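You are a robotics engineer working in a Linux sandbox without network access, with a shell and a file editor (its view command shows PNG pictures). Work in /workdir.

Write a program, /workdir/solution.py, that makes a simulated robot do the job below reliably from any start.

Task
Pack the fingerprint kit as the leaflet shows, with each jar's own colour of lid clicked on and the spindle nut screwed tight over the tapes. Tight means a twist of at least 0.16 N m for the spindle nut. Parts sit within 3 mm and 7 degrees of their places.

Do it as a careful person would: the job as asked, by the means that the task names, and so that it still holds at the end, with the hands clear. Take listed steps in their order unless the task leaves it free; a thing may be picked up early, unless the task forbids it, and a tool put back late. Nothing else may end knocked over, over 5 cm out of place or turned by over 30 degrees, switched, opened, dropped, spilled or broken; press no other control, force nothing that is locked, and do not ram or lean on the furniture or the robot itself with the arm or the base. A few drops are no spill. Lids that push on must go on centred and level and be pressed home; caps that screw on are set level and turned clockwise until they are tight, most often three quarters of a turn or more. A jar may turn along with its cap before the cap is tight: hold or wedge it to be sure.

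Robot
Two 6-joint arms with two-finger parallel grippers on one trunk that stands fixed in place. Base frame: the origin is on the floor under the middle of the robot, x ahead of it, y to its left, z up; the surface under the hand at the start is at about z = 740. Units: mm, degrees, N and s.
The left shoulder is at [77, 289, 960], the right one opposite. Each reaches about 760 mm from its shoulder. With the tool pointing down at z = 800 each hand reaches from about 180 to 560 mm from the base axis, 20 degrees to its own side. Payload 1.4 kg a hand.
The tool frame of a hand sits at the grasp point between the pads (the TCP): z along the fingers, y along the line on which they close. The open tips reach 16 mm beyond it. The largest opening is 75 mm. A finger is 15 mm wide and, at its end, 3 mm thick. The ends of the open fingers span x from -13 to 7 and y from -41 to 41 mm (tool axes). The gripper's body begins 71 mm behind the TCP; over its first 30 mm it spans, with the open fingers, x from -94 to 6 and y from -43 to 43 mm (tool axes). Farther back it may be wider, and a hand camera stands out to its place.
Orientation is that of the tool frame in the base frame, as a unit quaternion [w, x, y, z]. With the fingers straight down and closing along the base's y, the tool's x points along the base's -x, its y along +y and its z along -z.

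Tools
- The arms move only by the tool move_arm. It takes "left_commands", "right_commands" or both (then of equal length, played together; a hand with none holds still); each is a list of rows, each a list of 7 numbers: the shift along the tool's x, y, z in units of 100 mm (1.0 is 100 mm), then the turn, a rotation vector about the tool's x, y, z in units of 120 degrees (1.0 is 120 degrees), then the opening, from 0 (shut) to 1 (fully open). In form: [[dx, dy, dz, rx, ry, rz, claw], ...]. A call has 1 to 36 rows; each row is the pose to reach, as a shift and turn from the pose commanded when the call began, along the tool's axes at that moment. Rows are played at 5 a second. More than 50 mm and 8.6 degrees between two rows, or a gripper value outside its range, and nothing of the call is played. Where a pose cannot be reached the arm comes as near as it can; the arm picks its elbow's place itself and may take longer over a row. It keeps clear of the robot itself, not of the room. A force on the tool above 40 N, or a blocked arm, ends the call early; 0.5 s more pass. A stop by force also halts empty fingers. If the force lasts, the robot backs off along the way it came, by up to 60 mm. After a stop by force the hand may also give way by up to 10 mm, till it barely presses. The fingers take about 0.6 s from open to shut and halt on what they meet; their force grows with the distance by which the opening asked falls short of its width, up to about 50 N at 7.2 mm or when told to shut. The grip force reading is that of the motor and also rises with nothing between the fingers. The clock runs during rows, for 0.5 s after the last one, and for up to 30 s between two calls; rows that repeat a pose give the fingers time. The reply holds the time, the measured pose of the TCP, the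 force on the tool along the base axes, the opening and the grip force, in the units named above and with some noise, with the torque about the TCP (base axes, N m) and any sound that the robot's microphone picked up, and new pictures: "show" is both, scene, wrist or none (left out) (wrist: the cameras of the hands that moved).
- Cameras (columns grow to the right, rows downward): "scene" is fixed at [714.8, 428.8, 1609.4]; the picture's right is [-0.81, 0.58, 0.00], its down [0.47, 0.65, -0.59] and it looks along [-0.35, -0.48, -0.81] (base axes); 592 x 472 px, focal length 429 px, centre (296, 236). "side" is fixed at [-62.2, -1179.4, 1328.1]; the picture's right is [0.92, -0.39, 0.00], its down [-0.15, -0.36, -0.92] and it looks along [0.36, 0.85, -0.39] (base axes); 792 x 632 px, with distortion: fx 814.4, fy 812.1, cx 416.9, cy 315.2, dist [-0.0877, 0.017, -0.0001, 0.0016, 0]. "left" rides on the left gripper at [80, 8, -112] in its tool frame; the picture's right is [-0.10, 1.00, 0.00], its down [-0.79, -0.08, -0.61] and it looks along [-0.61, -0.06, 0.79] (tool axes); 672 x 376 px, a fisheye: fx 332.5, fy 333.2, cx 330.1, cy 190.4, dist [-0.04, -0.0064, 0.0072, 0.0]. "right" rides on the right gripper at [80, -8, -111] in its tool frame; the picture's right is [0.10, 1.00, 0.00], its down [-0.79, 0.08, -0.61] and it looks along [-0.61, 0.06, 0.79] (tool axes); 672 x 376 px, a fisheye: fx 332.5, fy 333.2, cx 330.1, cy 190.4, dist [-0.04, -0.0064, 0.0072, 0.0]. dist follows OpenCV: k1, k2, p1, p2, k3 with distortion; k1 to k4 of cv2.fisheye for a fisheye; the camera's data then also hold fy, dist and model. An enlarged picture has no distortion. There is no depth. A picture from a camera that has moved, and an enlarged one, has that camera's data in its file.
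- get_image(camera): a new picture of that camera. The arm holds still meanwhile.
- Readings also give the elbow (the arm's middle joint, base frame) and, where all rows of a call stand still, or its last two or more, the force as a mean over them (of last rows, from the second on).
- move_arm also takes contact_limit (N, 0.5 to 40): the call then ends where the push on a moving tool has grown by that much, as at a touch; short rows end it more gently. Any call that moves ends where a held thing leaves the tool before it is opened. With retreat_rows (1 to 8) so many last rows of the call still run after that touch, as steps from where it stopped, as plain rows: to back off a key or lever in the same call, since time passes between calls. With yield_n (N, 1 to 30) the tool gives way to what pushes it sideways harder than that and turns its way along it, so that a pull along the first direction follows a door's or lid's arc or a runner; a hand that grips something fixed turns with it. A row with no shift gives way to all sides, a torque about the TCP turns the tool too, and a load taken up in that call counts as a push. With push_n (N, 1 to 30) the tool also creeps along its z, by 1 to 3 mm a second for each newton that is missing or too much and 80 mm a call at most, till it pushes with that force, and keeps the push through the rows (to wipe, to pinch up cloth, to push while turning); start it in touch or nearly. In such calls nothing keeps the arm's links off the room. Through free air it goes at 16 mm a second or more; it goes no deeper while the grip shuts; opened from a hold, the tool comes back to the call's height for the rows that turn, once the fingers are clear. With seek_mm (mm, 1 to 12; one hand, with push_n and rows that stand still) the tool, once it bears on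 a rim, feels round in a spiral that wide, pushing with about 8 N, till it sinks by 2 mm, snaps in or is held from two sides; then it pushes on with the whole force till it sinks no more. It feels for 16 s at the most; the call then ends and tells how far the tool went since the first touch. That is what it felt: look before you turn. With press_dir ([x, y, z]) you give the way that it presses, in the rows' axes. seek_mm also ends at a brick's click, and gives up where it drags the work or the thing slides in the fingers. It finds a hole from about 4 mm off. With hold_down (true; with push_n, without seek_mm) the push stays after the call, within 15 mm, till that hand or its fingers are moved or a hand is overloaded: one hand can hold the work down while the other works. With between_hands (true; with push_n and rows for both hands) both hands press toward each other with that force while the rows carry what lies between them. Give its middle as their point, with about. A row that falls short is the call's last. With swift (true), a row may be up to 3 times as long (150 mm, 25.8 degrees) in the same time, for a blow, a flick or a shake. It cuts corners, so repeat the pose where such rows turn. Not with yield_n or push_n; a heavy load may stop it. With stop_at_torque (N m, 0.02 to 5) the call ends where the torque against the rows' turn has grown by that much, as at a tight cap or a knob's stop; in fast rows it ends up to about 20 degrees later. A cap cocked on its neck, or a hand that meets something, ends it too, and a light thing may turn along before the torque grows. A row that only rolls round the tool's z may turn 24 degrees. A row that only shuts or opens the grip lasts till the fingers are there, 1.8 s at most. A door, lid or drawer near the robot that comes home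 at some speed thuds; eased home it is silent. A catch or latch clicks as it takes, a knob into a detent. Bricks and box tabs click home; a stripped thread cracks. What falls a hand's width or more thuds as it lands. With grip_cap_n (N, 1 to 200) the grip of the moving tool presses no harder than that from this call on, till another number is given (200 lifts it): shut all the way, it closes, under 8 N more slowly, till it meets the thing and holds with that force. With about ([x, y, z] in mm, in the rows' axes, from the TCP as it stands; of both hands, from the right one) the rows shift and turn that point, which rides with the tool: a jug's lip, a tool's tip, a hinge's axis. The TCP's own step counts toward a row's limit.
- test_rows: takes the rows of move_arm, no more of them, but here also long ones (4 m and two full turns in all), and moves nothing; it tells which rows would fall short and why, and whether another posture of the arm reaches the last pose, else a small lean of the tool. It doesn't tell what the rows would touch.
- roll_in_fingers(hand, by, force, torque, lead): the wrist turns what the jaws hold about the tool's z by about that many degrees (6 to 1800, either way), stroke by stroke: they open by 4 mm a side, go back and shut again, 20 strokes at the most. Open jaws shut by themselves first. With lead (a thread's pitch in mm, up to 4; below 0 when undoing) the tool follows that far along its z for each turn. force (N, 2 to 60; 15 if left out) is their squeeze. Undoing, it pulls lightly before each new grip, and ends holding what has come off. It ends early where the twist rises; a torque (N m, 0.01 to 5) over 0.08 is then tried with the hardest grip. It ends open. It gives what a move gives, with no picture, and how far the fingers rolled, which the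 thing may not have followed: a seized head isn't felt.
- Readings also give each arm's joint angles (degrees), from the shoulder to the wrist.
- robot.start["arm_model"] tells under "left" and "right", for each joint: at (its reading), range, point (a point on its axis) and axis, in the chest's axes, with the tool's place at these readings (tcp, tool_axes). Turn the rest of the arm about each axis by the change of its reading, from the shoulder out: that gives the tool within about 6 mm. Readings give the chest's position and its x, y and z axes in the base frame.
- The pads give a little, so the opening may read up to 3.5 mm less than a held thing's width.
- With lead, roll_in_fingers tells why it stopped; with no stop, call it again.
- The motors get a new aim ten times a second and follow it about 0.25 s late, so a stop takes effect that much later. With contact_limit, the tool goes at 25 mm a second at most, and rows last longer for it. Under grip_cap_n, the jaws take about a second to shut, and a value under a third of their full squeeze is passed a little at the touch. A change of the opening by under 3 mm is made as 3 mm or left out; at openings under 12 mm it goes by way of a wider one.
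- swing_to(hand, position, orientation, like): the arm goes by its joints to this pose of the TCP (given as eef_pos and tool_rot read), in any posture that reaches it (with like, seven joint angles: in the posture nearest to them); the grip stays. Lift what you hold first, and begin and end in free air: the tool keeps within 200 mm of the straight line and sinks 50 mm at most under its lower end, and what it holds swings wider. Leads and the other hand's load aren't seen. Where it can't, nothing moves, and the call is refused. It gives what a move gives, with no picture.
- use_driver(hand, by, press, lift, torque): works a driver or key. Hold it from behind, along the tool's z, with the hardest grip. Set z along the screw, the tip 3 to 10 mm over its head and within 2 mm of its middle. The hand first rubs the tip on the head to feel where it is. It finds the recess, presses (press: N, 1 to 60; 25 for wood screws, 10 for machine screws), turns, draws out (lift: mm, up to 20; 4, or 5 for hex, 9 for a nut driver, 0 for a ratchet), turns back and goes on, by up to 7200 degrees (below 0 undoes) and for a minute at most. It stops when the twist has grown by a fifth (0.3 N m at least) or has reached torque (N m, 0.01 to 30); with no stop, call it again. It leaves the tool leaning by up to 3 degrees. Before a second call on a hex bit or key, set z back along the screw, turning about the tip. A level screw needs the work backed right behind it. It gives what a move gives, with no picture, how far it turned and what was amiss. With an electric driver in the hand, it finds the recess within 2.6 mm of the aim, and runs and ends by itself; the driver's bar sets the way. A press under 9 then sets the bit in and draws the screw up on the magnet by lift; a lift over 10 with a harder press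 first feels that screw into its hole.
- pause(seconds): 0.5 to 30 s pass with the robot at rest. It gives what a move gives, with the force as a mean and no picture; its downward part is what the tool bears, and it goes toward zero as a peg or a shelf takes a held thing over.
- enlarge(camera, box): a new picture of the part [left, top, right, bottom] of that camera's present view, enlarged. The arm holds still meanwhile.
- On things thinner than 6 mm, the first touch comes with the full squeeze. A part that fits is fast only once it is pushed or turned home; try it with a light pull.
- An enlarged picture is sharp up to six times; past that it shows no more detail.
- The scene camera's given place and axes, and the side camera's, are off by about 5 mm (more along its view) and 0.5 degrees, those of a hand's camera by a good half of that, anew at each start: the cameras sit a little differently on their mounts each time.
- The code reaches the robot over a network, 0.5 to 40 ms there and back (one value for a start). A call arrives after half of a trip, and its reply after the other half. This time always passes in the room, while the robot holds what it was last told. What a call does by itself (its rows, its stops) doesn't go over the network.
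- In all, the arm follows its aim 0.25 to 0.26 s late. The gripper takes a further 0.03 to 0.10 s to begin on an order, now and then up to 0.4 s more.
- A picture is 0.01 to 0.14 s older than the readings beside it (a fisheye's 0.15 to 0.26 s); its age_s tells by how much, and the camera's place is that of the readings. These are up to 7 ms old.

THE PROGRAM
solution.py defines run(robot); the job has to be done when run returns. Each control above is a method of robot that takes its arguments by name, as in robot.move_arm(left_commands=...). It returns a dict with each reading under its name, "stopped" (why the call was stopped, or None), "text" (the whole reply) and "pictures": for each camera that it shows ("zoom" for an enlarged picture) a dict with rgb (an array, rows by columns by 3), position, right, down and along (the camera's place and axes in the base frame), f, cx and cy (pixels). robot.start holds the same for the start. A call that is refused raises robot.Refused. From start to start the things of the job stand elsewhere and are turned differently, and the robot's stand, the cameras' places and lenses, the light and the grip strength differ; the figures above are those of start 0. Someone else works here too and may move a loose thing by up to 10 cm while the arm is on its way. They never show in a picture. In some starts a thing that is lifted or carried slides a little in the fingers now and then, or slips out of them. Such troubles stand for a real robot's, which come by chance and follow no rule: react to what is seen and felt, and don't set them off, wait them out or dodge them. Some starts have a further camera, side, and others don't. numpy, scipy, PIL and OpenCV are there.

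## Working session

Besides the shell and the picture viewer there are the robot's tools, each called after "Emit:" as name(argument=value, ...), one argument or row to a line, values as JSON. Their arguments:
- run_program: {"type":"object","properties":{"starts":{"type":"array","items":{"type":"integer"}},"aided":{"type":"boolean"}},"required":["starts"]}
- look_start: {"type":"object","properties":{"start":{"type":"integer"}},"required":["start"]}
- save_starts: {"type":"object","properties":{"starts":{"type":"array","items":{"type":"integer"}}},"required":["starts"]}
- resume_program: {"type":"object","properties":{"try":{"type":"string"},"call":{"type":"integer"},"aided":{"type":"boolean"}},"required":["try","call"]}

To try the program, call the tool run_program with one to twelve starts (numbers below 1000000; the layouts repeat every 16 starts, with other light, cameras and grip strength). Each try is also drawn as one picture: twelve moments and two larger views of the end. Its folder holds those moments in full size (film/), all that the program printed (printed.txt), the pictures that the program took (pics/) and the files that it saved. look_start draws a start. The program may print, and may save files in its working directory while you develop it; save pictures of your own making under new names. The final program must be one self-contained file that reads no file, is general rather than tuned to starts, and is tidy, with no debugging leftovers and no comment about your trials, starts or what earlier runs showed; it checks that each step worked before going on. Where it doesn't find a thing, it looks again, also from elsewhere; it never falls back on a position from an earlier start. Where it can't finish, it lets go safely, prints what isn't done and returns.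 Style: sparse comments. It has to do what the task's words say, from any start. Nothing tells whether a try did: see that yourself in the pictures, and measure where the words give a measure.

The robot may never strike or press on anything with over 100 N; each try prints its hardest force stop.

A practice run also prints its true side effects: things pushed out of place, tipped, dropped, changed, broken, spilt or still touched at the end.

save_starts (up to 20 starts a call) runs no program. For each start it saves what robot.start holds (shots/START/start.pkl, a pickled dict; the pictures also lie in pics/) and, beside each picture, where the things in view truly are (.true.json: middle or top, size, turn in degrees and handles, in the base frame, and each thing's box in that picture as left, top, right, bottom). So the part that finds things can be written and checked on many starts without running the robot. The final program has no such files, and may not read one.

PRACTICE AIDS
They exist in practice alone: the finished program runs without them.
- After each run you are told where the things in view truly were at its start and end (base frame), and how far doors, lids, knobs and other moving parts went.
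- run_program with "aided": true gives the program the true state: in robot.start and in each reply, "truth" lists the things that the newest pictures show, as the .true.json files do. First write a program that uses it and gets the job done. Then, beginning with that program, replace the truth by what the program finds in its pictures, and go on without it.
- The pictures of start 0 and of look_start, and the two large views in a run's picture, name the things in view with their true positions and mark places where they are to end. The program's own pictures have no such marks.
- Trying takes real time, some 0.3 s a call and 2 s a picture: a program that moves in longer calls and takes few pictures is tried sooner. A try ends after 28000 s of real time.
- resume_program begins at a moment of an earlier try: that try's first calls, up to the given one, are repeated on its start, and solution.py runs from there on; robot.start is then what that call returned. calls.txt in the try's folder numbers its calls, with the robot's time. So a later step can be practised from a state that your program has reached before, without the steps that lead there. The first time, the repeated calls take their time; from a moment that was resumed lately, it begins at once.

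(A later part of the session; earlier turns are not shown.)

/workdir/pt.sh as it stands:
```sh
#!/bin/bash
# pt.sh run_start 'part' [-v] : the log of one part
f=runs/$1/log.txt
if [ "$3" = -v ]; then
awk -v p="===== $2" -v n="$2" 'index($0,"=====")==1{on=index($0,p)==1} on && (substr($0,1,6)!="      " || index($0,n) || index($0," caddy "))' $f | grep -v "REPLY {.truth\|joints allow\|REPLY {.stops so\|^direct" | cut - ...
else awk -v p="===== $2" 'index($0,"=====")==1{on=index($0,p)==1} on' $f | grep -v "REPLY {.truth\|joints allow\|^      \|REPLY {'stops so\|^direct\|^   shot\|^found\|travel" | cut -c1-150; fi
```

Emit:
run_program(
  starts=[188,190,191,192,193,194,195,196,197,198,199,200],
)

```text
start 188: the program ran to its end; ended at 1072 s after 598 calls; force stops 0; side effects: none; picture: runs/057_start188/film.png
truly, at the start (base frame, mm): kit caddy middle [500.0, -111.0, 788.0], turned -90.0 degrees; powder jar middle [641.0, 55.0, 763.0], turned 111.0 degrees; powder jar middle [402.0, 277.0, 763.0], turned 12.0 degrees; powder jar middle [498.0, 154.0, 763.0], turned -69.0 degrees; powder brush middle [594.0, 242.0, 813.0], turned -74.0 degrees; powder brush middle [622.0, 142.0, 813.0], turned -74.0 degrees; magnetic wand middle [608.0, 192.0, 797.0], turned -74.0 degrees; card pack middle [500.0, -405.0, 781.0], turned -93.0 degrees; card pack middle [498.0, -453.0, 781.0], turned -93.0 degrees; ink box middle [502.0, -357.0, 781.0], turned -93.0 degrees; ultraviolet torch middle [340.0, -497.0, 783.0], turned -127.0 degrees; brass loupe middle [434.0, -531.0, 762.0], turned 105.0 degrees; lifting tape roll middle [310.0, -379.0, 752.0], turned 115.0 degrees; lifting tape roll middle [336.0, -260.0, 752.0], turned 179.0 degrees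; jar lid middle [429.0, 171.0, 747.0], turned -84.0 degrees; jar lid middle [283.0, 254.0, 747.0], turned 90.0 degrees
truly, at the end (base frame, mm): kit caddy middle [500.0, -111.0, 788.0], turned -90.0 degrees; powder jar middle [462.0, 15.0, 775.0], turned 99.0 degrees; powder jar middle [460.0, -51.0, 775.0], turned -153.0 degrees; powder jar middle [460.0, -116.0, 775.0], turned -94.0 degrees; powder brush middle [542.0, -13.0, 819.0], turned -84.0 degrees; powder brush middle [543.0, 28.0, 819.0], turned -89.0 degrees; magnetic wand middle [543.0, -56.0, 803.0], turned -63.0 degrees; card pack middle [459.0, -177.0, 785.0], turned 90.0 degrees; card pack middle [459.0, -215.0, 785.0], turned 89.0 degrees; ink box middle [458.0, -253.0, 785.0], turned 89.0 degrees; ultraviolet torch middle [541.0, -106.0, 795.0], turned 178.0 degrees; brass loupe middle [542.0, -165.0, 774.0], turned -135.0 degrees; lifting tape roll middle [539.0, -236.0, 810.0], turned 144.0 degrees; lifting tape roll middle [540.0, -236.0, 786.0], turned 172.0 degrees; jar lid middle [462.0, 15.0, 796.0], turned -97.0 degrees; jar lid middle [460.0, -51.0, 796.0], turned 109.0 degrees
The kit is packed.

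start 190: the program ran to its end; ended at 2062 s after 1182 calls; force stops 0; side effects: none; picture: runs/057_start190/film.png
truly, at the start (base frame, mm): kit caddy middle [407.0, -65.0, 788.0], turned -86.0 degrees; powder jar middle [583.0, 180.0, 763.0], turned 176.0 degrees; powder jar middle [268.0, -43.0, 763.0], turned -11.0 degrees; powder jar middle [293.0, 204.0, 763.0], turned 49.0 degrees; powder brush middle [495.0, 262.0, 813.0], turned -90.0 degrees; powder brush middle [495.0, 158.0, 813.0], turned -90.0 degrees; magnetic wand middle [495.0, 210.0, 797.0], turned -90.0 degrees; card pack middle [479.0, -401.0, 781.0], turned -81.0 degrees; card pack middle [487.0, -449.0, 781.0], turned -81.0 degrees; ink box middle [471.0, -354.0, 781.0], turned -81.0 degrees; ultraviolet torch middle [609.0, -363.0, 783.0], turned 35.0 degrees; brass loupe middle [542.0, -160.0, 762.0], turned -95.0 degrees; lifting tape roll middle [247.0, -282.0, 752.0], turned 86.0 degrees; lifting tape roll middle [302.0, -492.0, 752.0], turned -139.0 degrees; jar lid middle [436.0, 398.0, 747.0], turned 137.0 degrees; jar lid middle [661.0, 254.0, 747.0], turned -168.0 degrees
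truly, at the end (base frame, mm): kit caddy middle [407.0, -65.0, 788.0], turned -86.0 degrees; powder jar middle [357.0, 58.0, 775.0], turned 151.0 degrees; powder jar middle [363.0, -9.0, 775.0], turned -24.0 degrees; powder jar middle [368.0, -72.0, 775.0], turned -67.0 degrees; powder brush middle [439.0, 78.0, 819.0], turned -120.0 degrees; powder brush middle [442.0, 36.0, 819.0], turned -103.0 degrees; magnetic wand middle [445.0, -6.0, 803.0], turned -157.0 degrees; card pack middle [372.0, -133.0, 785.0], turned 94.0 degrees; card pack middle [370.0, -158.0, 803.0], turned -94.0 degrees; ink box middle [377.0, -209.0, 785.0], turned 95.0 degrees; ultraviolet torch middle [448.0, -57.0, 795.0], turned 76.0 degrees; brass loupe middle [453.0, -114.0, 774.0], turned -13.0 degrees; lifting tape roll middle [455.0, -187.0, 810.0], turned 96.0 degrees; lifting tape roll middle [456.0, -186.0, 786.0], turned -49.0 degrees; jar lid middle [357.0, 58.0, 796.0], turned 87.0 degrees; jar lid middle [363.0, -9.0, 796.0], turned 160.0 degrees
black cards: the arm was stopped on its way
black cards: the hand does not get to its place
black cards: the fingers did not close on it
black cards: the fingers did not close on it
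black cards: the fingers did not close on it
black cards: the fingers did not close on it
black cards: the fingers did not close on it
black cards: it does not sit right
black cards: the arm was stopped on its way down
black cards: the fingers did not close on it
The kit is packed.

start 191: the program ran to its end; ended at 1097 s after 580 calls; force stops 0; side effects: none; picture: runs/057_start191/film.png
truly, at the start (base frame, mm): kit caddy middle [385.0, -62.0, 788.0], turned -90.0 degrees; powder jar middle [355.0, 224.0, 763.0], turned -68.0 degrees; powder jar middle [220.0, 146.0, 763.0], turned 151.0 degrees; powder jar middle [659.0, 82.0, 763.0], turned 175.0 degrees; powder brush middle [437.0, 272.0, 813.0], turned -80.0 degrees; powder brush middle [455.0, 170.0, 813.0], turned -80.0 degrees; magnetic wand middle [446.0, 221.0, 797.0], turned -80.0 degrees; card pack middle [471.0, -424.0, 781.0], turned -64.0 degrees; card pack middle [491.0, -467.0, 781.0], turned -64.0 degrees; ink box middle [450.0, -381.0, 781.0], turned -64.0 degrees; ultraviolet torch middle [277.0, -361.0, 783.0], turned -78.0 degrees; brass loupe middle [323.0, -294.0, 762.0], turned -76.0 degrees; lifting tape roll middle [524.0, -214.0, 752.0], turned 65.0 degrees; lifting tape roll middle [242.0, -241.0, 752.0], turned -74.0 degrees; jar lid middle [554.0, 70.0, 747.0], turned 131.0 degrees; jar lid middle [229.0, 280.0, 747.0], turned -158.0 degrees
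truly, at the end (base frame, mm): kit caddy middle [385.0, -62.0, 788.0], turned -90.0 degrees; powder jar middle [345.0, 64.0, 775.0], turned -37.0 degrees; powder jar middle [345.0, -1.0, 775.0], turned -179.0 degrees; powder jar middle [346.0, -67.0, 775.0], turned 147.0 degrees; powder brush middle [428.0, 77.0, 819.0], turned -19.0 degrees; powder brush middle [428.0, 36.0, 819.0], turned -175.0 degrees; magnetic wand middle [427.0, -6.0, 803.0], turned 149.0 degrees; card pack middle [346.0, -128.0, 785.0], turned 90.0 degrees; card pack middle [345.0, -167.0, 785.0], turned 90.0 degrees; ink box middle [345.0, -204.0, 785.0], turned 90.0 degrees; ultraviolet torch middle [428.0, -58.0, 795.0], turned -84.0 degrees; brass loupe middle [428.0, -115.0, 774.0], turned -81.0 degrees; lifting tape roll middle [426.0, -188.0, 810.0], turned 149.0 degrees; lifting tape roll middle [426.0, -187.0, 786.0], turned -140.0 degrees; jar lid middle [345.0, 64.0, 796.0], turned 5.0 degrees; jar lid middle [345.0, -1.0, 796.0], turned -146.0 degrees
The kit is packed.

start 192: the program ran to its end; ended at 1192 s after 675 calls; force stops 0; side effects: none; picture: runs/057_start192/film.png
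truly, at the start (base frame, mm): kit caddy middle [383.0, -36.0, 788.0], turned 5.0 degrees; powder jar middle [244.0, 143.0, 763.0], turned -52.0 degrees; powder jar middle [378.0, 354.0, 763.0], turned -165.0 degrees; powder jar middle [554.0, 276.0, 763.0], turned 99.0 degrees; powder brush middle [454.0, 245.0, 813.0], turned -94.0 degrees; powder brush middle [447.0, 141.0, 813.0], turned -94.0 degrees; magnetic wand middle [451.0, 193.0, 797.0], turned -94.0 degrees; card pack middle [407.0, -379.0, 781.0], turned -120.0 degrees; card pack middle [383.0, -421.0, 781.0], turned -120.0 degrees; ink box middle [431.0, -337.0, 781.0], turned -120.0 degrees; ultraviolet torch middle [553.0, -347.0, 783.0], turned 137.0 degrees; brass loupe middle [547.0, -223.0, 762.0], turned -136.0 degrees; lifting tape roll middle [271.0, -316.0, 752.0], turned 0.0 degrees; lifting tape roll middle [232.0, -424.0, 752.0], turned -110.0 degrees; jar lid middle [370.0, 265.0, 747.0], turned 87.0 degrees; jar lid middle [360.0, 162.0, 747.0], turned -32.0 degrees
truly, at the end (base frame, mm): kit caddy middle [383.0, -36.0, 788.0], turned 5.0 degrees; powder jar middle [263.0, -88.0, 775.0], turned -125.0 degrees; powder jar middle [327.0, -82.0, 775.0], turned -149.0 degrees; powder jar middle [391.0, -75.0, 775.0], turned 63.0 degrees; powder brush middle [239.0, -7.0, 819.0], turned -96.0 degrees; powder brush middle [282.0, -3.0, 819.0], turned 162.0 degrees; magnetic wand middle [323.0, 1.0, 803.0], turned -96.0 degrees; card pack middle [453.0, -70.0, 785.0], turned -175.0 degrees; card pack middle [490.0, -66.0, 785.0], turned -174.0 degrees; ink box middle [528.0, -63.0, 785.0], turned -175.0 degrees; ultraviolet torch middle [373.0, 6.0, 795.0], turned -73.0 degrees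; brass loupe middle [432.0, 11.0, 774.0], turned -143.0 degrees; lifting tape roll middle [502.0, 15.0, 810.0], turned 116.0 degrees; lifting tape roll middle [504.0, 16.0, 786.0], turned 87.0 degrees; jar lid middle [263.0, -88.0, 796.0], turned -21.0 degrees; jar lid middle [327.0, -82.0, 796.0], turned -45.0 degrees
black cards: it does not sit right
The kit is packed.

start 193: the program ran to its end; ended at 1012 s after 551 calls; force stops 0; side effects: none; picture: runs/057_start193/film.png
truly, at the start (base frame, mm): kit caddy middle [485.0, 30.0, 788.0], turned -174.0 degrees; powder jar middle [376.0, 467.0, 763.0], turned 107.0 degrees; powder jar middle [466.0, 210.0, 763.0], turned 123.0 degrees; powder jar middle [324.0, 242.0, 763.0], turned -171.0 degrees; powder brush middle [546.0, 406.0, 813.0], turned -94.0 degrees; powder brush middle [539.0, 302.0, 813.0], turned -94.0 degrees; magnetic wand middle [542.0, 354.0, 797.0], turned -94.0 degrees; card pack middle [633.0, -242.0, 781.0], turned -86.0 degrees; card pack middle [636.0, -290.0, 781.0], turned -86.0 degrees; ink box middle [630.0, -194.0, 781.0], turned -86.0 degrees; ultraviolet torch middle [445.0, -321.0, 783.0], turned 72.0 degrees; brass loupe middle [473.0, -152.0, 762.0], turned -148.0 degrees; lifting tape roll middle [517.0, -280.0, 752.0], turned 11.0 degrees; lifting tape roll middle [296.0, -235.0, 752.0], turned 72.0 degrees; jar lid middle [700.0, 296.0, 747.0], turned 161.0 degrees; jar lid middle [405.0, 326.0, 747.0], turned 49.0 degrees
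truly, at the end (base frame, mm): kit caddy middle [485.0, 30.0, 788.0], turned -174.0 degrees; powder jar middle [606.0, 83.0, 775.0], turned 47.0 degrees; powder jar middle [541.0, 77.0, 775.0], turned 8.0 degrees; powder jar middle [476.0, 69.0, 775.0], turned 88.0 degrees; powder brush middle [630.0, 4.0, 819.0], turned -138.0 degrees; powder brush middle [588.0, -1.0, 819.0], turned -126.0 degrees; magnetic wand middle [545.0, -6.0, 803.0], turned -121.0 degrees; card pack middle [416.0, 63.0, 785.0], turned 6.0 degrees; card pack middle [377.0, 59.0, 785.0], turned 6.0 degrees; ink box middle [340.0, 56.0, 785.0], turned 5.0 degrees; ultraviolet torch middle [495.0, -11.0, 795.0], turned -103.0 degrees; brass loupe middle [437.0, -17.0, 774.0], turned -167.0 degrees; lifting tape roll middle [365.0, -23.0, 810.0], turned -14.0 degrees; lifting tape roll middle [365.0, -22.0, 786.0], turned 48.0 degrees; jar lid middle [606.0, 83.0, 796.0], turned 120.0 degrees; jar lid middle [541.0, 77.0, 796.0], turned 13.0 degrees
The kit is packed.

start 194: the program ran to its end; ended at 1037 s after 572 calls; force stops 0; side effects: none; picture: runs/057_start194/film.png
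truly, at the start (base frame, mm): kit caddy middle [481.0, -86.0, 788.0], turned -87.0 degrees; powder jar middle [310.0, -34.0, 763.0], turned -91.0 degrees; powder jar middle [380.0, 157.0, 763.0], turned 69.0 degrees; powder jar middle [332.0, 50.0, 763.0], turned -22.0 degrees; powder brush middle [573.0, 254.0, 813.0], turned -109.0 degrees; powder brush middle [538.0, 156.0, 813.0], turned -109.0 degrees; magnetic wand middle [556.0, 205.0, 797.0], turned -109.0 degrees; card pack middle [551.0, -418.0, 781.0], turned -88.0 degrees; card pack middle [553.0, -466.0, 781.0], turned -88.0 degrees; ink box middle [550.0, -370.0, 781.0], turned -88.0 degrees; ultraviolet torch middle [547.0, -546.0, 783.0], turned -129.0 degrees; brass loupe middle [322.0, -279.0, 762.0], turned -85.0 degrees; lifting tape roll middle [661.0, -351.0, 752.0], turned 177.0 degrees; lifting tape roll middle [452.0, -401.0, 752.0], turned 12.0 degrees; jar lid middle [629.0, 52.0, 747.0], turned -69.0 degrees; jar lid middle [295.0, 241.0, 747.0], turned -149.0 degrees
truly, at the end (base frame, mm): kit caddy middle [482.0, -86.0, 788.0], turned -87.0 degrees; powder jar middle [436.0, 36.0, 775.0], turned -11.0 degrees; powder jar middle [438.0, -29.0, 775.0], turned -47.0 degrees; powder jar middle [443.0, -93.0, 775.0], turned -17.0 degrees; powder brush middle [519.0, 14.0, 819.0], turned -158.0 degrees; powder brush middle [516.0, 56.0, 819.0], turned -122.0 degrees; magnetic wand middle [521.0, -28.0, 803.0], turned -86.0 degrees; card pack middle [446.0, -153.0, 785.0], turned -87.0 degrees; card pack middle [448.0, -193.0, 785.0], turned -87.0 degrees; ink box middle [449.0, -230.0, 785.0], turned -87.0 degrees; ultraviolet torch middle [523.0, -79.0, 795.0], turned -83.0 degrees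; brass loupe middle [527.0, -137.0, 774.0], turned 9.0 degrees; lifting tape roll middle [527.0, -208.0, 810.0], turned -173.0 degrees; lifting tape roll middle [529.0, -208.0, 786.0], turned 46.0 degrees; jar lid middle [436.0, 36.0, 796.0], turned -77.0 degrees; jar lid middle [438.0, -29.0, 796.0], turned -151.0 degrees
The kit is packed.

start 195: the program ran to its end; ended at 1178 s after 617 calls; force stops 0; side effects: none; picture: runs/057_start195/film.png
truly, at the start (base frame, mm): kit caddy middle [361.0, -88.0, 788.0], turned -88.0 degrees; powder jar middle [317.0, 145.0, 763.0], turned 95.0 degrees; powder jar middle [225.0, 144.0, 763.0], turned 168.0 degrees; powder jar middle [329.0, 274.0, 763.0], turned 127.0 degrees; powder brush middle [460.0, 253.0, 813.0], turned -92.0 degrees; powder brush middle [457.0, 149.0, 813.0], turned -92.0 degrees; magnetic wand middle [458.0, 201.0, 797.0], turned -92.0 degrees; card pack middle [348.0, -355.0, 781.0], turned -96.0 degrees; card pack middle [343.0, -403.0, 781.0], turned -96.0 degrees; ink box middle [353.0, -307.0, 781.0], turned -96.0 degrees; ultraviolet torch middle [470.0, -303.0, 783.0], turned -88.0 degrees; brass loupe middle [196.0, -23.0, 762.0], turned 154.0 degrees; lifting tape roll middle [522.0, -390.0, 752.0], turned -91.0 degrees; lifting tape roll middle [312.0, -502.0, 752.0], turned -42.0 degrees; jar lid middle [533.0, 164.0, 747.0], turned 110.0 degrees; jar lid middle [471.0, 365.0, 747.0], turned 15.0 degrees
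truly, at the end (base frame, mm): kit caddy middle [361.0, -88.0, 788.0], turned -88.0 degrees; powder jar middle [316.0, 36.0, 775.0], turned 91.0 degrees; powder jar middle [319.0, -29.0, 775.0], turned 176.0 degrees; powder jar middle [322.0, -94.0, 775.0], turned 16.0 degrees; powder brush middle [400.0, 12.0, 819.0], turned 152.0 degrees; powder brush middle [398.0, 54.0, 819.0], turned -106.0 degrees; magnetic wand middle [401.0, -30.0, 803.0], turned 111.0 degrees; card pack middle [324.0, -155.0, 785.0], turned 91.0 degrees; card pack middle [326.0, -193.0, 785.0], turned 92.0 degrees; ink box middle [327.0, -231.0, 785.0], turned -88.0 degrees; ultraviolet torch middle [403.0, -81.0, 795.0], turned -49.0 degrees; brass loupe middle [406.0, -139.0, 774.0], turned -125.0 degrees; lifting tape roll middle [406.0, -210.0, 810.0], turned 19.0 degrees; lifting tape roll middle [406.0, -210.0, 786.0], turned 25.0 degrees; jar lid middle [316.0, 36.0, 796.0], turned -20.0 degrees; jar lid middle [319.0, -29.0, 796.0], turned -30.0 degrees
red jar: it has slipped out of the fingers
The kit is packed.

start 196: the program ran to its end; ended at 1060 s after 565 calls; force stops 0; side effects: none; picture: runs/057_start196/film.png
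truly, at the start (base frame, mm): kit caddy middle [445.0, -44.0, 788.0], turned 98.0 degrees; powder jar middle [249.0, -54.0, 763.0], turned -11.0 degrees; powder jar middle [338.0, 281.0, 763.0], turned -1.0 degrees; powder jar middle [375.0, 360.0, 763.0], turned 139.0 degrees; powder brush middle [488.0, 291.0, 813.0], turned -97.0 degrees; powder brush middle [474.0, 188.0, 813.0], turned -97.0 degrees; magnetic wand middle [481.0, 240.0, 797.0], turned -97.0 degrees; card pack middle [474.0, -322.0, 781.0], turned -79.0 degrees; card pack middle [483.0, -369.0, 781.0], turned -79.0 degrees; ink box middle [465.0, -274.0, 781.0], turned -79.0 degrees; ultraviolet torch middle [321.0, -390.0, 783.0], turned 47.0 degrees; brass loupe middle [257.0, -428.0, 762.0], turned -51.0 degrees; lifting tape roll middle [274.0, -233.0, 752.0], turned 83.0 degrees; lifting tape roll middle [440.0, -457.0, 752.0], turned -123.0 degrees; jar lid middle [281.0, 24.0, 747.0], turned 48.0 degrees; jar lid middle [622.0, 404.0, 747.0], turned 101.0 degrees
truly, at the end (base frame, mm): kit caddy middle [445.0, -44.0, 788.0], turned 98.0 degrees; powder jar middle [501.0, -163.0, 775.0], turned 33.0 degrees; powder jar middle [493.0, -98.0, 775.0], turned -41.0 degrees; powder jar middle [483.0, -33.0, 775.0], turned -27.0 degrees; powder brush middle [417.0, -146.0, 819.0], turned -149.0 degrees; powder brush middle [421.0, -188.0, 819.0], turned -136.0 degrees; magnetic wand middle [411.0, -105.0, 803.0], turned -167.0 degrees; card pack middle [475.0, 27.0, 785.0], turned 98.0 degrees; card pack middle [471.0, 65.0, 785.0], turned 97.0 degrees; ink box middle [466.0, 102.0, 785.0], turned -82.0 degrees; ultraviolet torch middle [404.0, -54.0, 795.0], turned 157.0 degrees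; brass loupe middle [397.0, 4.0, 774.0], turned 108.0 degrees; lifting tape roll middle [389.0, 74.0, 786.0], turned 72.0 degrees; lifting tape roll middle [390.0, 74.0, 810.0], turned -61.0 degrees; jar lid middle [501.0, -163.0, 796.0], turned 1.0 degrees; jar lid middle [493.0, -98.0, 796.0], turned 49.0 degrees
The kit is packed.

start 197: the program ran to its end; ended at 1186 s after 663 calls; force stops 0; side effects: none; picture: runs/057_start197/film.png
truly, at the start (base frame, mm): kit caddy middle [553.0, 1.0, 788.0], turned 90.0 degrees; powder jar middle [371.0, 307.0, 763.0], turned -6.0 degrees; powder jar middle [336.0, 464.0, 763.0], turned 40.0 degrees; powder jar middle [699.0, 342.0, 763.0], turned 39.0 degrees; powder brush middle [507.0, 330.0, 813.0], turned -121.0 degrees; powder brush middle [453.0, 242.0, 813.0], turned -121.0 degrees; magnetic wand middle [480.0, 286.0, 797.0], turned -121.0 degrees; card pack middle [523.0, -340.0, 781.0], turned -83.0 degrees; card pack middle [529.0, -387.0, 781.0], turned -83.0 degrees; ink box middle [517.0, -292.0, 781.0], turned -83.0 degrees; ultraviolet torch middle [598.0, -213.0, 783.0], turned 41.0 degrees; brass loupe middle [388.0, -370.0, 762.0], turned -27.0 degrees; lifting tape roll middle [351.0, -44.0, 752.0], turned -6.0 degrees; lifting tape roll middle [417.0, -258.0, 752.0], turned 94.0 degrees; jar lid middle [610.0, 356.0, 747.0], turned -153.0 degrees; jar lid middle [308.0, 236.0, 747.0], turned 135.0 degrees
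truly, at the end (base frame, mm): kit caddy middle [553.0, 1.0, 788.0], turned 90.0 degrees; powder jar middle [593.0, -124.0, 775.0], turned -42.0 degrees; powder jar middle [593.0, -58.0, 775.0], turned -22.0 degrees; powder jar middle [593.0, 6.0, 775.0], turned 11.0 degrees; powder brush middle [511.0, -96.0, 819.0], turned -163.0 degrees; powder brush middle [511.0, -139.0, 819.0], turned -150.0 degrees; magnetic wand middle [511.0, -54.0, 803.0], turned -163.0 degrees; card pack middle [593.0, 67.0, 785.0], turned -90.0 degrees; card pack middle [593.0, 105.0, 785.0], turned -90.0 degrees; ink box middle [593.0, 144.0, 785.0], turned 90.0 degrees; ultraviolet torch middle [510.0, -5.0, 795.0], turned 58.0 degrees; brass loupe middle [511.0, 54.0, 774.0], turned -15.0 degrees; lifting tape roll middle [514.0, 125.0, 786.0], turned 18.0 degrees; lifting tape roll middle [513.0, 126.0, 810.0], turned 124.0 degrees; jar lid middle [593.0, -124.0, 796.0], turned -166.0 degrees; jar lid middle [593.0, -58.0, 796.0], turned 87.0 degrees
The kit is packed.

start 198: the program ran to its end; ended at 1024 s after 542 calls; force stops 0; side effects: none; picture: runs/057_start198/film.png
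truly, at the start (base frame, mm): kit caddy middle [379.0, -19.0, 788.0], turned -86.0 degrees; powder jar middle [192.0, 162.0, 763.0], turned 1.0 degrees; powder jar middle [284.0, 269.0, 763.0], turned 175.0 degrees; powder jar middle [394.0, 439.0, 763.0], turned 25.0 degrees; powder brush middle [376.0, 334.0, 813.0], turned -94.0 degrees; powder brush middle [369.0, 230.0, 813.0], turned -94.0 degrees; magnetic wand middle [372.0, 282.0, 797.0], turned -94.0 degrees; card pack middle [467.0, -299.0, 781.0], turned -120.0 degrees; card pack middle [443.0, -341.0, 781.0], turned -120.0 degrees; ink box middle [492.0, -258.0, 781.0], turned -120.0 degrees; ultraviolet torch middle [306.0, -456.0, 783.0], turned 93.0 degrees; brass loupe middle [524.0, -111.0, 762.0], turned 70.0 degrees; lifting tape roll middle [229.0, -155.0, 752.0], turned -93.0 degrees; lifting tape roll middle [203.0, -259.0, 752.0], turned 31.0 degrees; jar lid middle [204.0, 299.0, 747.0], turned 15.0 degrees; jar lid middle [534.0, 183.0, 747.0], turned -10.0 degrees
truly, at the end (base frame, mm): kit caddy middle [379.0, -19.0, 788.0], turned -86.0 degrees; powder jar middle [329.0, 103.0, 775.0], turned -25.0 degrees; powder jar middle [335.0, 38.0, 775.0], turned -163.0 degrees; powder jar middle [340.0, -26.0, 775.0], turned -109.0 degrees; powder brush middle [411.0, 124.0, 819.0], turned -127.0 degrees; powder brush middle [415.0, 82.0, 819.0], turned -175.0 degrees; magnetic wand middle [417.0, 40.0, 803.0], turned 161.0 degrees; card pack middle [345.0, -87.0, 785.0], turned -86.0 degrees; card pack middle [347.0, -126.0, 785.0], turned -86.0 degrees; ink box middle [350.0, -164.0, 785.0], turned -86.0 degrees; ultraviolet torch middle [422.0, -11.0, 795.0], turned 88.0 degrees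; brass loupe middle [425.0, -68.0, 774.0], turned 134.0 degrees; lifting tape roll middle [429.0, -141.0, 786.0], turned -48.0 degrees; lifting tape roll middle [430.0, -141.0, 810.0], turned 18.0 degrees; jar lid middle [329.0, 103.0, 796.0], turned -28.0 degrees; jar lid middle [335.0, 38.0, 796.0], turned 54.0 degrees
The kit is packed.

start 199: the program ran to its end; ended at 1050 s after 599 calls; force stops 0; side effects: none; picture: runs/057_start199/film.png
truly, at the start (base frame, mm): kit caddy middle [375.0, -84.0, 788.0], turned 97.0 degrees; powder jar middle [631.0, 214.0, 763.0], turned 151.0 degrees; powder jar middle [571.0, 30.0, 763.0], turned 86.0 degrees; powder jar middle [357.0, 137.0, 763.0], turned 109.0 degrees; powder brush middle [446.0, 255.0, 813.0], turned -87.0 degrees; powder brush middle [452.0, 151.0, 813.0], turned -87.0 degrees; magnetic wand middle [449.0, 203.0, 797.0], turned -87.0 degrees; card pack middle [487.0, -380.0, 781.0], turned -110.0 degrees; card pack middle [471.0, -425.0, 781.0], turned -110.0 degrees; ink box middle [503.0, -334.0, 781.0], turned -110.0 degrees; ultraviolet torch middle [608.0, -523.0, 783.0], turned 38.0 degrees; brass loupe middle [430.0, -515.0, 762.0], turned 173.0 degrees; lifting tape roll middle [353.0, -359.0, 752.0], turned -94.0 degrees; lifting tape roll middle [255.0, -321.0, 752.0], turned 133.0 degrees; jar lid middle [252.0, 152.0, 747.0], turned -136.0 degrees; jar lid middle [312.0, 370.0, 747.0], turned 52.0 degrees
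truly, at the end (base frame, mm): kit caddy middle [374.0, -84.0, 788.0], turned 97.0 degrees; powder jar middle [429.0, -203.0, 775.0], turned 122.0 degrees; powder jar middle [421.0, -138.0, 775.0], turned 63.0 degrees; powder jar middle [413.0, -75.0, 775.0], turned -3.0 degrees; powder brush middle [349.0, -228.0, 819.0], turned -172.0 degrees; powder brush middle [344.0, -186.0, 819.0], turned -131.0 degrees; magnetic wand middle [339.0, -145.0, 803.0], turned -142.0 degrees; card pack middle [406.0, -14.0, 785.0], turned -83.0 degrees; card pack middle [401.0, 24.0, 785.0], turned -83.0 degrees; ink box middle [396.0, 62.0, 785.0], turned -83.0 degrees; ultraviolet torch middle [332.0, -94.0, 795.0], turned 98.0 degrees; brass loupe middle [326.0, -37.0, 774.0], turned -72.0 degrees; lifting tape roll middle [319.0, 35.0, 786.0], turned 19.0 degrees; lifting tape roll middle [320.0, 36.0, 810.0], turned -163.0 degrees; jar lid middle [429.0, -203.0, 796.0], turned -98.0 degrees; jar lid middle [421.0, -138.0, 796.0], turned -31.0 degrees
outer brush: the caddy is not where it was seen
The kit is packed.

start 200: the program ran to its end; ended at 1089 s after 583 calls; force stops 0; side effects: none; picture: runs/057_start200/film.png
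truly, at the start (base frame, mm): kit caddy middle [321.0, -46.0, 788.0], turned 112.0 degrees; powder jar middle [360.0, 482.0, 763.0], turned -57.0 degrees; powder jar middle [543.0, 358.0, 763.0], turned 111.0 degrees; powder jar middle [222.0, 236.0, 763.0], turned -94.0 degrees; powder brush middle [435.0, 313.0, 813.0], turned -109.0 degrees; powder brush middle [402.0, 215.0, 813.0], turned -109.0 degrees; magnetic wand middle [419.0, 264.0, 797.0], turned -109.0 degrees; card pack middle [501.0, -339.0, 781.0], turned -84.0 degrees; card pack middle [506.0, -386.0, 781.0], turned -84.0 degrees; ink box middle [496.0, -291.0, 781.0], turned -84.0 degrees; ultraviolet torch middle [404.0, -438.0, 783.0], turned -130.0 degrees; brass loupe middle [194.0, -323.0, 762.0], turned -170.0 degrees; lifting tape roll middle [525.0, -62.0, 752.0], turned -171.0 degrees; lifting tape roll middle [291.0, -375.0, 752.0], turned -163.0 degrees; jar lid middle [571.0, 187.0, 747.0], turned -119.0 degrees; jar lid middle [237.0, 309.0, 747.0], turned 154.0 degrees
truly, at the end (base frame, mm): kit caddy middle [320.0, -46.0, 788.0], turned 112.0 degrees; powder jar middle [404.0, -148.0, 775.0], turned -145.0 degrees; powder jar middle [379.0, -88.0, 775.0], turned 61.0 degrees; powder jar middle [355.0, -26.0, 775.0], turned 161.0 degrees; powder brush middle [333.0, -192.0, 819.0], turned -8.0 degrees; powder brush middle [318.0, -153.0, 819.0], turned 136.0 degrees; magnetic wand middle [303.0, -114.0, 803.0], turned -55.0 degrees; card pack middle [332.0, 30.0, 785.0], turned 112.0 degrees; card pack middle [318.0, 65.0, 785.0], turned 111.0 degrees; ink box middle [305.0, 100.0, 785.0], turned 111.0 degrees; ultraviolet torch middle [283.0, -66.0, 795.0], turned -30.0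 degrees; brass loupe middle [262.0, -12.0, 774.0], turned -160.0 degrees; lifting tape roll middle [237.0, 55.0, 810.0], turned -11.0 degrees; lifting tape roll middle [236.0, 54.0, 786.0], turned -111.0 degrees; jar lid middle [404.0, -148.0, 796.0], turned 179.0 degrees; jar lid middle [379.0, -88.0, 796.0], turned -63.0 degrees
The kit is packed.
```

```bash
cd /workdir; ./pt.sh 057_start190 'black cards' | cut -c1-170 | head -150
```

```text
===== black cards 77.20
plan black cards 4.97 right Grip(width=56, tips=44, heading=0) pitch -0.00 heading -80.50 site None q [-23.83  54.97  63.01  63.31  90.12  58.25]
    lower [ 0.03 -0.49  0.44] dq [ 0.25  0.44  3.91 -4.93  0.    0.  ] err [ 0.04 -0.08  0.26 -0.3  -0.08 -0.2 ]
    lower [0.16 0.12 0.57] dq [ 0.05  1.77  4.38 -6.23  0.    0.  ] err [-0.02 -0.01  0.18 -0.25 -0.01 -0.08]
  off [ 0.05  0.17 -0.57 -0.07  0.2   0.25]
  gripped 55.70
  in hand [ 0.18  0.28  1.23  0.29 -0.48  0.08] 55.70
  bring 94.20 [ 27.54  29.91 107.38  44.65  87.82 -65.24]
    REPLY {'stopped': 'stopped in row 7 (right hand): the held thing left the tool; the commanded pose is now the measured one', 'stopped in row 7 (ri
FAILURE black cards the arm was stopped on its way 
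gone ['black cards']
plan black cards 5.91 right Grip(width=56, tips=44, heading=0) pitch -5.00 heading -76.80 site None q [-30.49  33.38 103.2   48.13  86.74  47.63]
    DOUBT black cards right share [0.2] [0.43] merit -16.06 0.50 [ 8.6   2.34  0.47 -0.03 -0.08 -4.12]
    DOUBT black cards right+scene+side share [0.17 0.24 0.  ] [0.53 0.2  0.  ] merit -26.19 -16.53 [ 6.77  4.24  1.43  3.52  2.02 -6.07]
    lower [-0.26 -0.21 -1.3 ] dq [ 2.07  0.27  3.48 -2.55  3.34  8.44] err [ 0.09 -0.09 -0.23  0.34  0.09  0.28]
    DOUBT black cards right share [0.3] [0.56] merit -11.29 3.58 [ 2.81 -1.46  1.21 -0.58  0.16 -0.27]
    DOUBT black cards right+scene+side share [0.31 0.19 0.  ] [0.57 0.13 0.  ] merit -23.71 -9.43 [ 2.8  -1.46  1.22 -0.59  0.17 -0.25]
    lower [4.98 2.23 1.59] dq [ 0.46  2.62  3.54 -6.62  0.    0.  ] err [-0.12  0.28 -0.09  0.69  1.21 -0.65]
    lower [3.74 2.41 1.98] dq [-0.03  1.17  0.71 -2.09  0.    0.  ] err [-0.1   0.29 -0.05  0.4   1.34  0.04]
    lower [3.1  1.95 2.42] dq [ 0.23  0.98  0.69 -1.91  0.    0.  ] err [-0.06  0.25  0.16  0.03  1.05  0.04]
    lower [3.83 2.06 2.09] dq [-0.02  1.32  0.59 -1.84  0.    0.  ] err [-0.11  0.11  0.26  0.09  1.25  0.03]
    lower [2.96 1.62 2.21] dq [-0.05  1.1   0.67 -1.96  0.    0.  ] err [-0.04 -0.    0.5  -0.33  0.93  0.03]
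FAILURE black cards the hand does not get to its place 
gone []
plan black cards 10.29 right Grip(width=56, tips=44, heading=0) pitch -30.00 heading -76.94 site None q [-37.62  52.72  79.59  72.64  71.58  37.68]
    DOUBT black cards right share [0.15] [0.62] merit -12.42 7.02 [ 1.75 -6.54 -0.19  0.14 -0.04 -5.9 ]
    DOUBT black cards right+scene+side share [0.17 0.07 0.34] [0.61 0.3  0.63] merit -42.87 -0.27 [ 1.74 -6.54 -0.18  0.1  -0.04 -5.85]
    lower [-1.52  1.5  -1.31] dq [-0.42  0.27  4.35 -6.47 -2.17  5.48] err [-0.11  0.14 -0.5   0.2  -0.11  0.08]
    lower [-0.47  1.14 -0.1 ] dq [-0.15  4.36  0.14 -3.61  0.    0.  ] err [-0.03 -0.09 -0.07 -0.11  0.07 -0.16]
  off [ 0.95 -0.27  0.68  0.28  0.16  0.25]
  gripped 65.50
FAILURE black cards the fingers did not close on it 
gone ['black cards']
plan black cards 8.16 right Grip(width=56, tips=44, heading=0) pitch -5.00 heading 97.21 site None q [ -11.65   22.56  122.74   33.69   98.17 -107.9 ]
    DOUBT black cards right share [0.19] [0.53] merit -17.50 1.74 [-7.42 -0.67 -0.45  0.18  0.01  0.15]
    DOUBT black cards right+scene+side share [0.19 0.25 0.  ] [0.53 0.2  0.14] merit -29.76 -7.60 [-7.42 -0.67 -0.45  0.19  0.01  0.17]
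    lower [0.55 0.32 0.13] dq [-1.45  2.68  1.61 -4.51  0.   -1.62] err [-0.12 -0.09  0.16 -0.1   0.01 -0.26]
  colour 0.54 share [0.28, 0.24] [120, 109]
    lower [-1.52 -0.48 -0.8 ] dq [-0.14  4.34  2.83 -7.15  0.    0.  ] err [ 0.13 -0.01 -0.19 -0.03 -0.04  0.23]
    lower [-0.11  0.09 -0.7 ] dq [-0.04  1.28  0.75 -2.16  0.    0.  ] err [-0.02 -0.3   0.31 -0.37  0.01  0.  ]
  off [-0.21  0.02  0.68 -0.37 -0.01 -0.19]
  gripped 65.50
FAILURE black cards the fingers did not close on it 
gone ['black cards']
plan black cards 11.81 right Grip(width=56, tips=44, heading=0) pitch 10.00 heading -82.20 site None q [-23.51  24.56 115.25  34.08  98.35  59.58]
    DOUBT black cards right share [0.27] [0.66] merit -20.51 -9.02 [ 6.12  8.7   2.64  3.36  4.08 -0.71]
    DOUBT black cards right+scene+side share [0.27 0.41 0.  ] [0.65 0.23 0.  ] merit -27.10 -19.48 [ 6.12  8.73  2.62  3.41  4.07 -0.74]
    lower [-0.96 -0.4  -0.67] dq [ 3.68  0.94  3.22 -2.18  5.55  4.12] err [ 0.27  0.02 -0.19  0.15  0.3   0.21]
    DOUBT black cards right share [0.46] [0.66] merit -9.61 6.52 [ 4.73  0.06  0.79 -0.2   0.14 -0.23]
    DOUBT black cards right+scene+side share [0.46 0.21 0.  ] [0.66 0.33 0.  ] merit -17.65 4.38 [ 4.74  0.07  0.8  -0.2   0.13 -0.22]
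    lower [-0.13 -1.37 -0.85] dq [ 0.75  3.16  3.76 -7.07  0.    0.82] err [ 0.14 -0.41  0.37 -0.24 -0.06  0.2 ]
  off [-1.13 -0.24  1.18  0.18  0.36 -0.03]
  gripped 0.00
FAILURE black cards the fingers did not close on it 
gone ['black cards']
plan black cards 14.22 right Grip(width=56, tips=44, heading=0) pitch -25.00 heading 97.35 site None q [ -2.    27.22 126.63  24.84 118.59 -99.5 ]
    DOUBT black cards right share [0.33] [0.42] merit -13.40 -6.17 [-2.39  2.57 -0.17  0.08 -0.04 -4.82]
    lower [-0.71 -0.38  0.7 ] dq [-0.42  3.01  1.55 -5.02  0.    0.  ] err [ 0.01  0.26 -0.31  0.01 -0.11  0.62]
    DOUBT black cards right+scene+side share [0.31 0.24 0.8 ] [0.25 0.74 0.97] merit -8.84 1.74 [ 4.82 -0.    0.46 -0.13  0.04  2.85]
    lower [-1.75 -1.57  1.3 ] dq [ 3.32  6.84 -0.55 -4.37  0.    3.69] err [-0.02  0.16 -0.33  0.01 -0.76 -0.  ]
    lower [-0.48  0.11  0.37] dq [ 0.39  1.59  0.54 -2.07  0.    0.  ] err [-0.07 -0.03  0.12 -0.37 -0.15 -0.02]
  off [ 0.    0.43 -0.39 -0.23  0.1   0.11]
  gripped 0.00
FAILURE black cards the fingers did not close on it 
gone ['black cards']
plan black cards 11.50 right Grip(width=56, tips=44, heading=0) pitch 10.00 heading 92.24 site None q [ -15.88   26.52  112.23   48.74   79.7  -107.12
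  colour 0.28 share [0.33, 0.48] [120, 120]
    lower [ 0.77 -1.56  0.86] dq [-0.49  1.84  2.57 -3.97  0.    0.  ] err [ 0.13  0.18 -0.01  0.16 -0.13  0.3 ]
    DOUBT black cards right share [0.38] [0.47] merit -20.89 -8.46 [ 7.5  -8.81  0.37 -0.83 -0.62  5.6 ]
    DOUBT black cards right+scene+side share [0.38 0.54 0.  ] [0.47 0.28 0.  ] merit -25.97 -16.98 [ 7.5  -8.8   0.37 -0.83 -0.62  5.6 ]
  colour 0.28 share [0.47, 0.28] [120, 120]
    lower [ 0.27  0.07 -0.71] dq [ 1.26  4.31  2.12 -5.9  -0.96 -4.76] err [-0.05 -0.12 -0.    0.19 -0.05 -0.17]
  off [ 0.1  -0.29  0.69  0.01  0.04  0.1 ]
  gripped 0.00
FAILURE black cards the fingers did not close on it 
gone ['black cards']
plan black cards 14.23 right Grip(width=16, tips=42, heading=90) pitch -0.00 heading 1.77 site None q [-18.96  36.15  98.41  47.47  90.52 -19.5 ]
    DOUBT black cards right share [0.53] [0.7] merit -7.59 -2.17 [-4.84  0.53  0.04  1.08  2.77  5.2 ]
    lower [ 1.33 -0.97  0.86] dq [ 0.76  0.97  3.72 -5.02  1.8   0.  ] err [ 0.14 -0.14  0.47 -0.26  0.22  0.24]
    DOUBT black cards right share [0.32] [0.45] merit -8.50 -5.68 [-2.94  2.99 -0.16 -0.04  0.05  4.1 ]
    DOUBT black cards right+scene+side share [0.31 0.19 0.  ] [0.43 0.25 0.  ] merit -21.17 -16.61 [-2.9   2.97 -0.16 -0.05  0.06  4.21]
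  colour 0.57 share [0.43, 0.25] [120, 111]
    lower [ 0.04 -1.03 -0.69] dq [-0.33  2.75  4.53 -7.3   0.   -4.64] err [-0.02 -0.23  0.18 -0.09 -0.3  -0.17]
  off [ 0.05 -0.98  0.74  0.07  0.14  0.05]
  gripped 16.00
  in hand [-0.29 -0.78  1.92  0.15  0.28  0.06] 16.00
  bring 4.27 [ 19.3   34.86 100.07  46.92  88.42  16.15]
    DOUBT black cards right share [0.43] [0.91] merit 3.14 4.80 [ -0.03 -24.04   8.38 -33.98  -0.06  -0.05]
    DOUBT black cards right+scene+side share [0.43 0.48 0.  ] [0.55 0.47 0.  ] merit -6.24 0.42 [-0.01  0.6  -3.87  1.07 -0.01 -0.04]
  align [ 1.36  0.77 45.29] 0.98 +- [0.14 0.52 0.53 0.7  0.13 0.24] force [-5.1 -2.7  0.1] cams 3
    lower [-0.48  0.55 -0.32] dq [ 0.24 -0.31  2.77 -3.56  0.    0.  ] err [-0.03  0.05 -0.17  0.14  0.15 -0.25]
    DOUBT black cards right share [0.44] [0.71] merit -4.75 4.07 [ -0.56   0.34 -11.4    0.07   0.2   -0.02]
    DOUBT black cards right+scene+side share [0.44 0.5  0.  ] [0.67 0.43 0.  ] merit -7.94 1.47 [ -0.43  -0.76 -17.07  -0.62  -0.04   0.11]
  align [ 0.39 -0.59 17.12] 0.58 +- [0.18 0.95 0.71 1.02 0.13 0.27] force [ 5.   0.5 -1.7] cams 3
    lower [-0.41 -0.32 -0.1 ] dq [-0.05  0.   -1.9   2.49  0.    0.  ] err [ 0.   -0.07  0.01 -0.1   0.    0.03]
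  crept 7 24.90 [-0.33 -1.6  16.56] force 2.10
  crept 10 16.56 [-1.86 -0.    7.46] force 3.70
  crept 3 7.46 [-1.82 -0.2   7.11] force 8.40
  crept 3 7.11 [-2.04 -0.28  6.97] force 9.10
    DOUBT black cards right share [0.55] [0.82] merit -7.34 6.79 [ 4.36 -1.09  9.45  0.28 -0.36  0.7 ]
    DOUBT black cards right+scene+side share [0.53 0.6  0.  ] [0.77 0.58 0.  ] merit 7.28 20.35 [ 4.8   0.06 13.   -0.95 -0.14 -0.93]
  seated black cards [-4.71 -0.62 12.99] 0.99 caddy [404.48 -65.52 774.14]
FAILURE black cards it does not sit right 
gone []
plan black cards 7.20 right Grip(width=56, tips=44, heading=0) pitch -0.00 heading -86.05 site None q [ 14.87  23.65 113.77  44.49  88.64 102.27]
    lower [-0.38  0.5   0.89] dq [-0.22  1.88  2.84 -4.66  0.    0.  ] err [ 0.03  0.14  0.03 -0.13  0.03 -0.05]
    BLOCKED [-20.95   0.54  10.17]
FAILURE black cards the arm was stopped on its way down 
gone []
plan black cards 9.97 left Grip(width=56, tips=44, heading=0) pitch 30.00 heading -86.02 site None q [ 54.07  53.19  63.26  33.68  73.06 -26.29]
    DOUBT black cards left share [0.01] [0.64] merit -18.77 12.30 [ 2.18  2.96  0.01  0.01  0.   -0.58]
    DOUBT black cards left+scene+side share [0.01 0.08 0.  ] [0.64 0.83 0.  ] merit -34.47 30.11 [ 2.15  2.94  0.01  0.01  0.   -0.58]
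    lower [-0.37  0.29 -1.25] dq [-0.33  0.05  4.62 -4.37  0.    0.  ] err [ 0.02 -0.19  0.11 -0.24  0.13  0.12]
    DOUBT caddy left share [0.81] [0.81] merit 17.37 18.50 [ 0.5  -1.02  0.37 -0.1  -0.02 -0.09]
    lower [-0.73 -6.09  3.03] dq [ 0.43  1.46  4.43 -6.14  0.    0.  ] err [-0.06 -0.04  0.35  0.75  1.17 -0.23]
    lower [-0.41  1.06 -0.02] dq [-0.01  0.69  0.73 -1.19  0.    0.  ] err [-0.05  0.06 -0.03 -0.26 -0.13 -0.09]
  off [ 0.9  -0.34 -0.53  0.    0.25 -0.16]
  gripped 66.40
FAILURE black cards the fingers did not close on it 
gone []
===== black cards 306.79
  colour 0.43 share [0.36, 0.33] [58, 66]
  seated black cards [ 0.52 -0.45  0.11] 0.90 caddy [404.35 -65.38 774.18]
```

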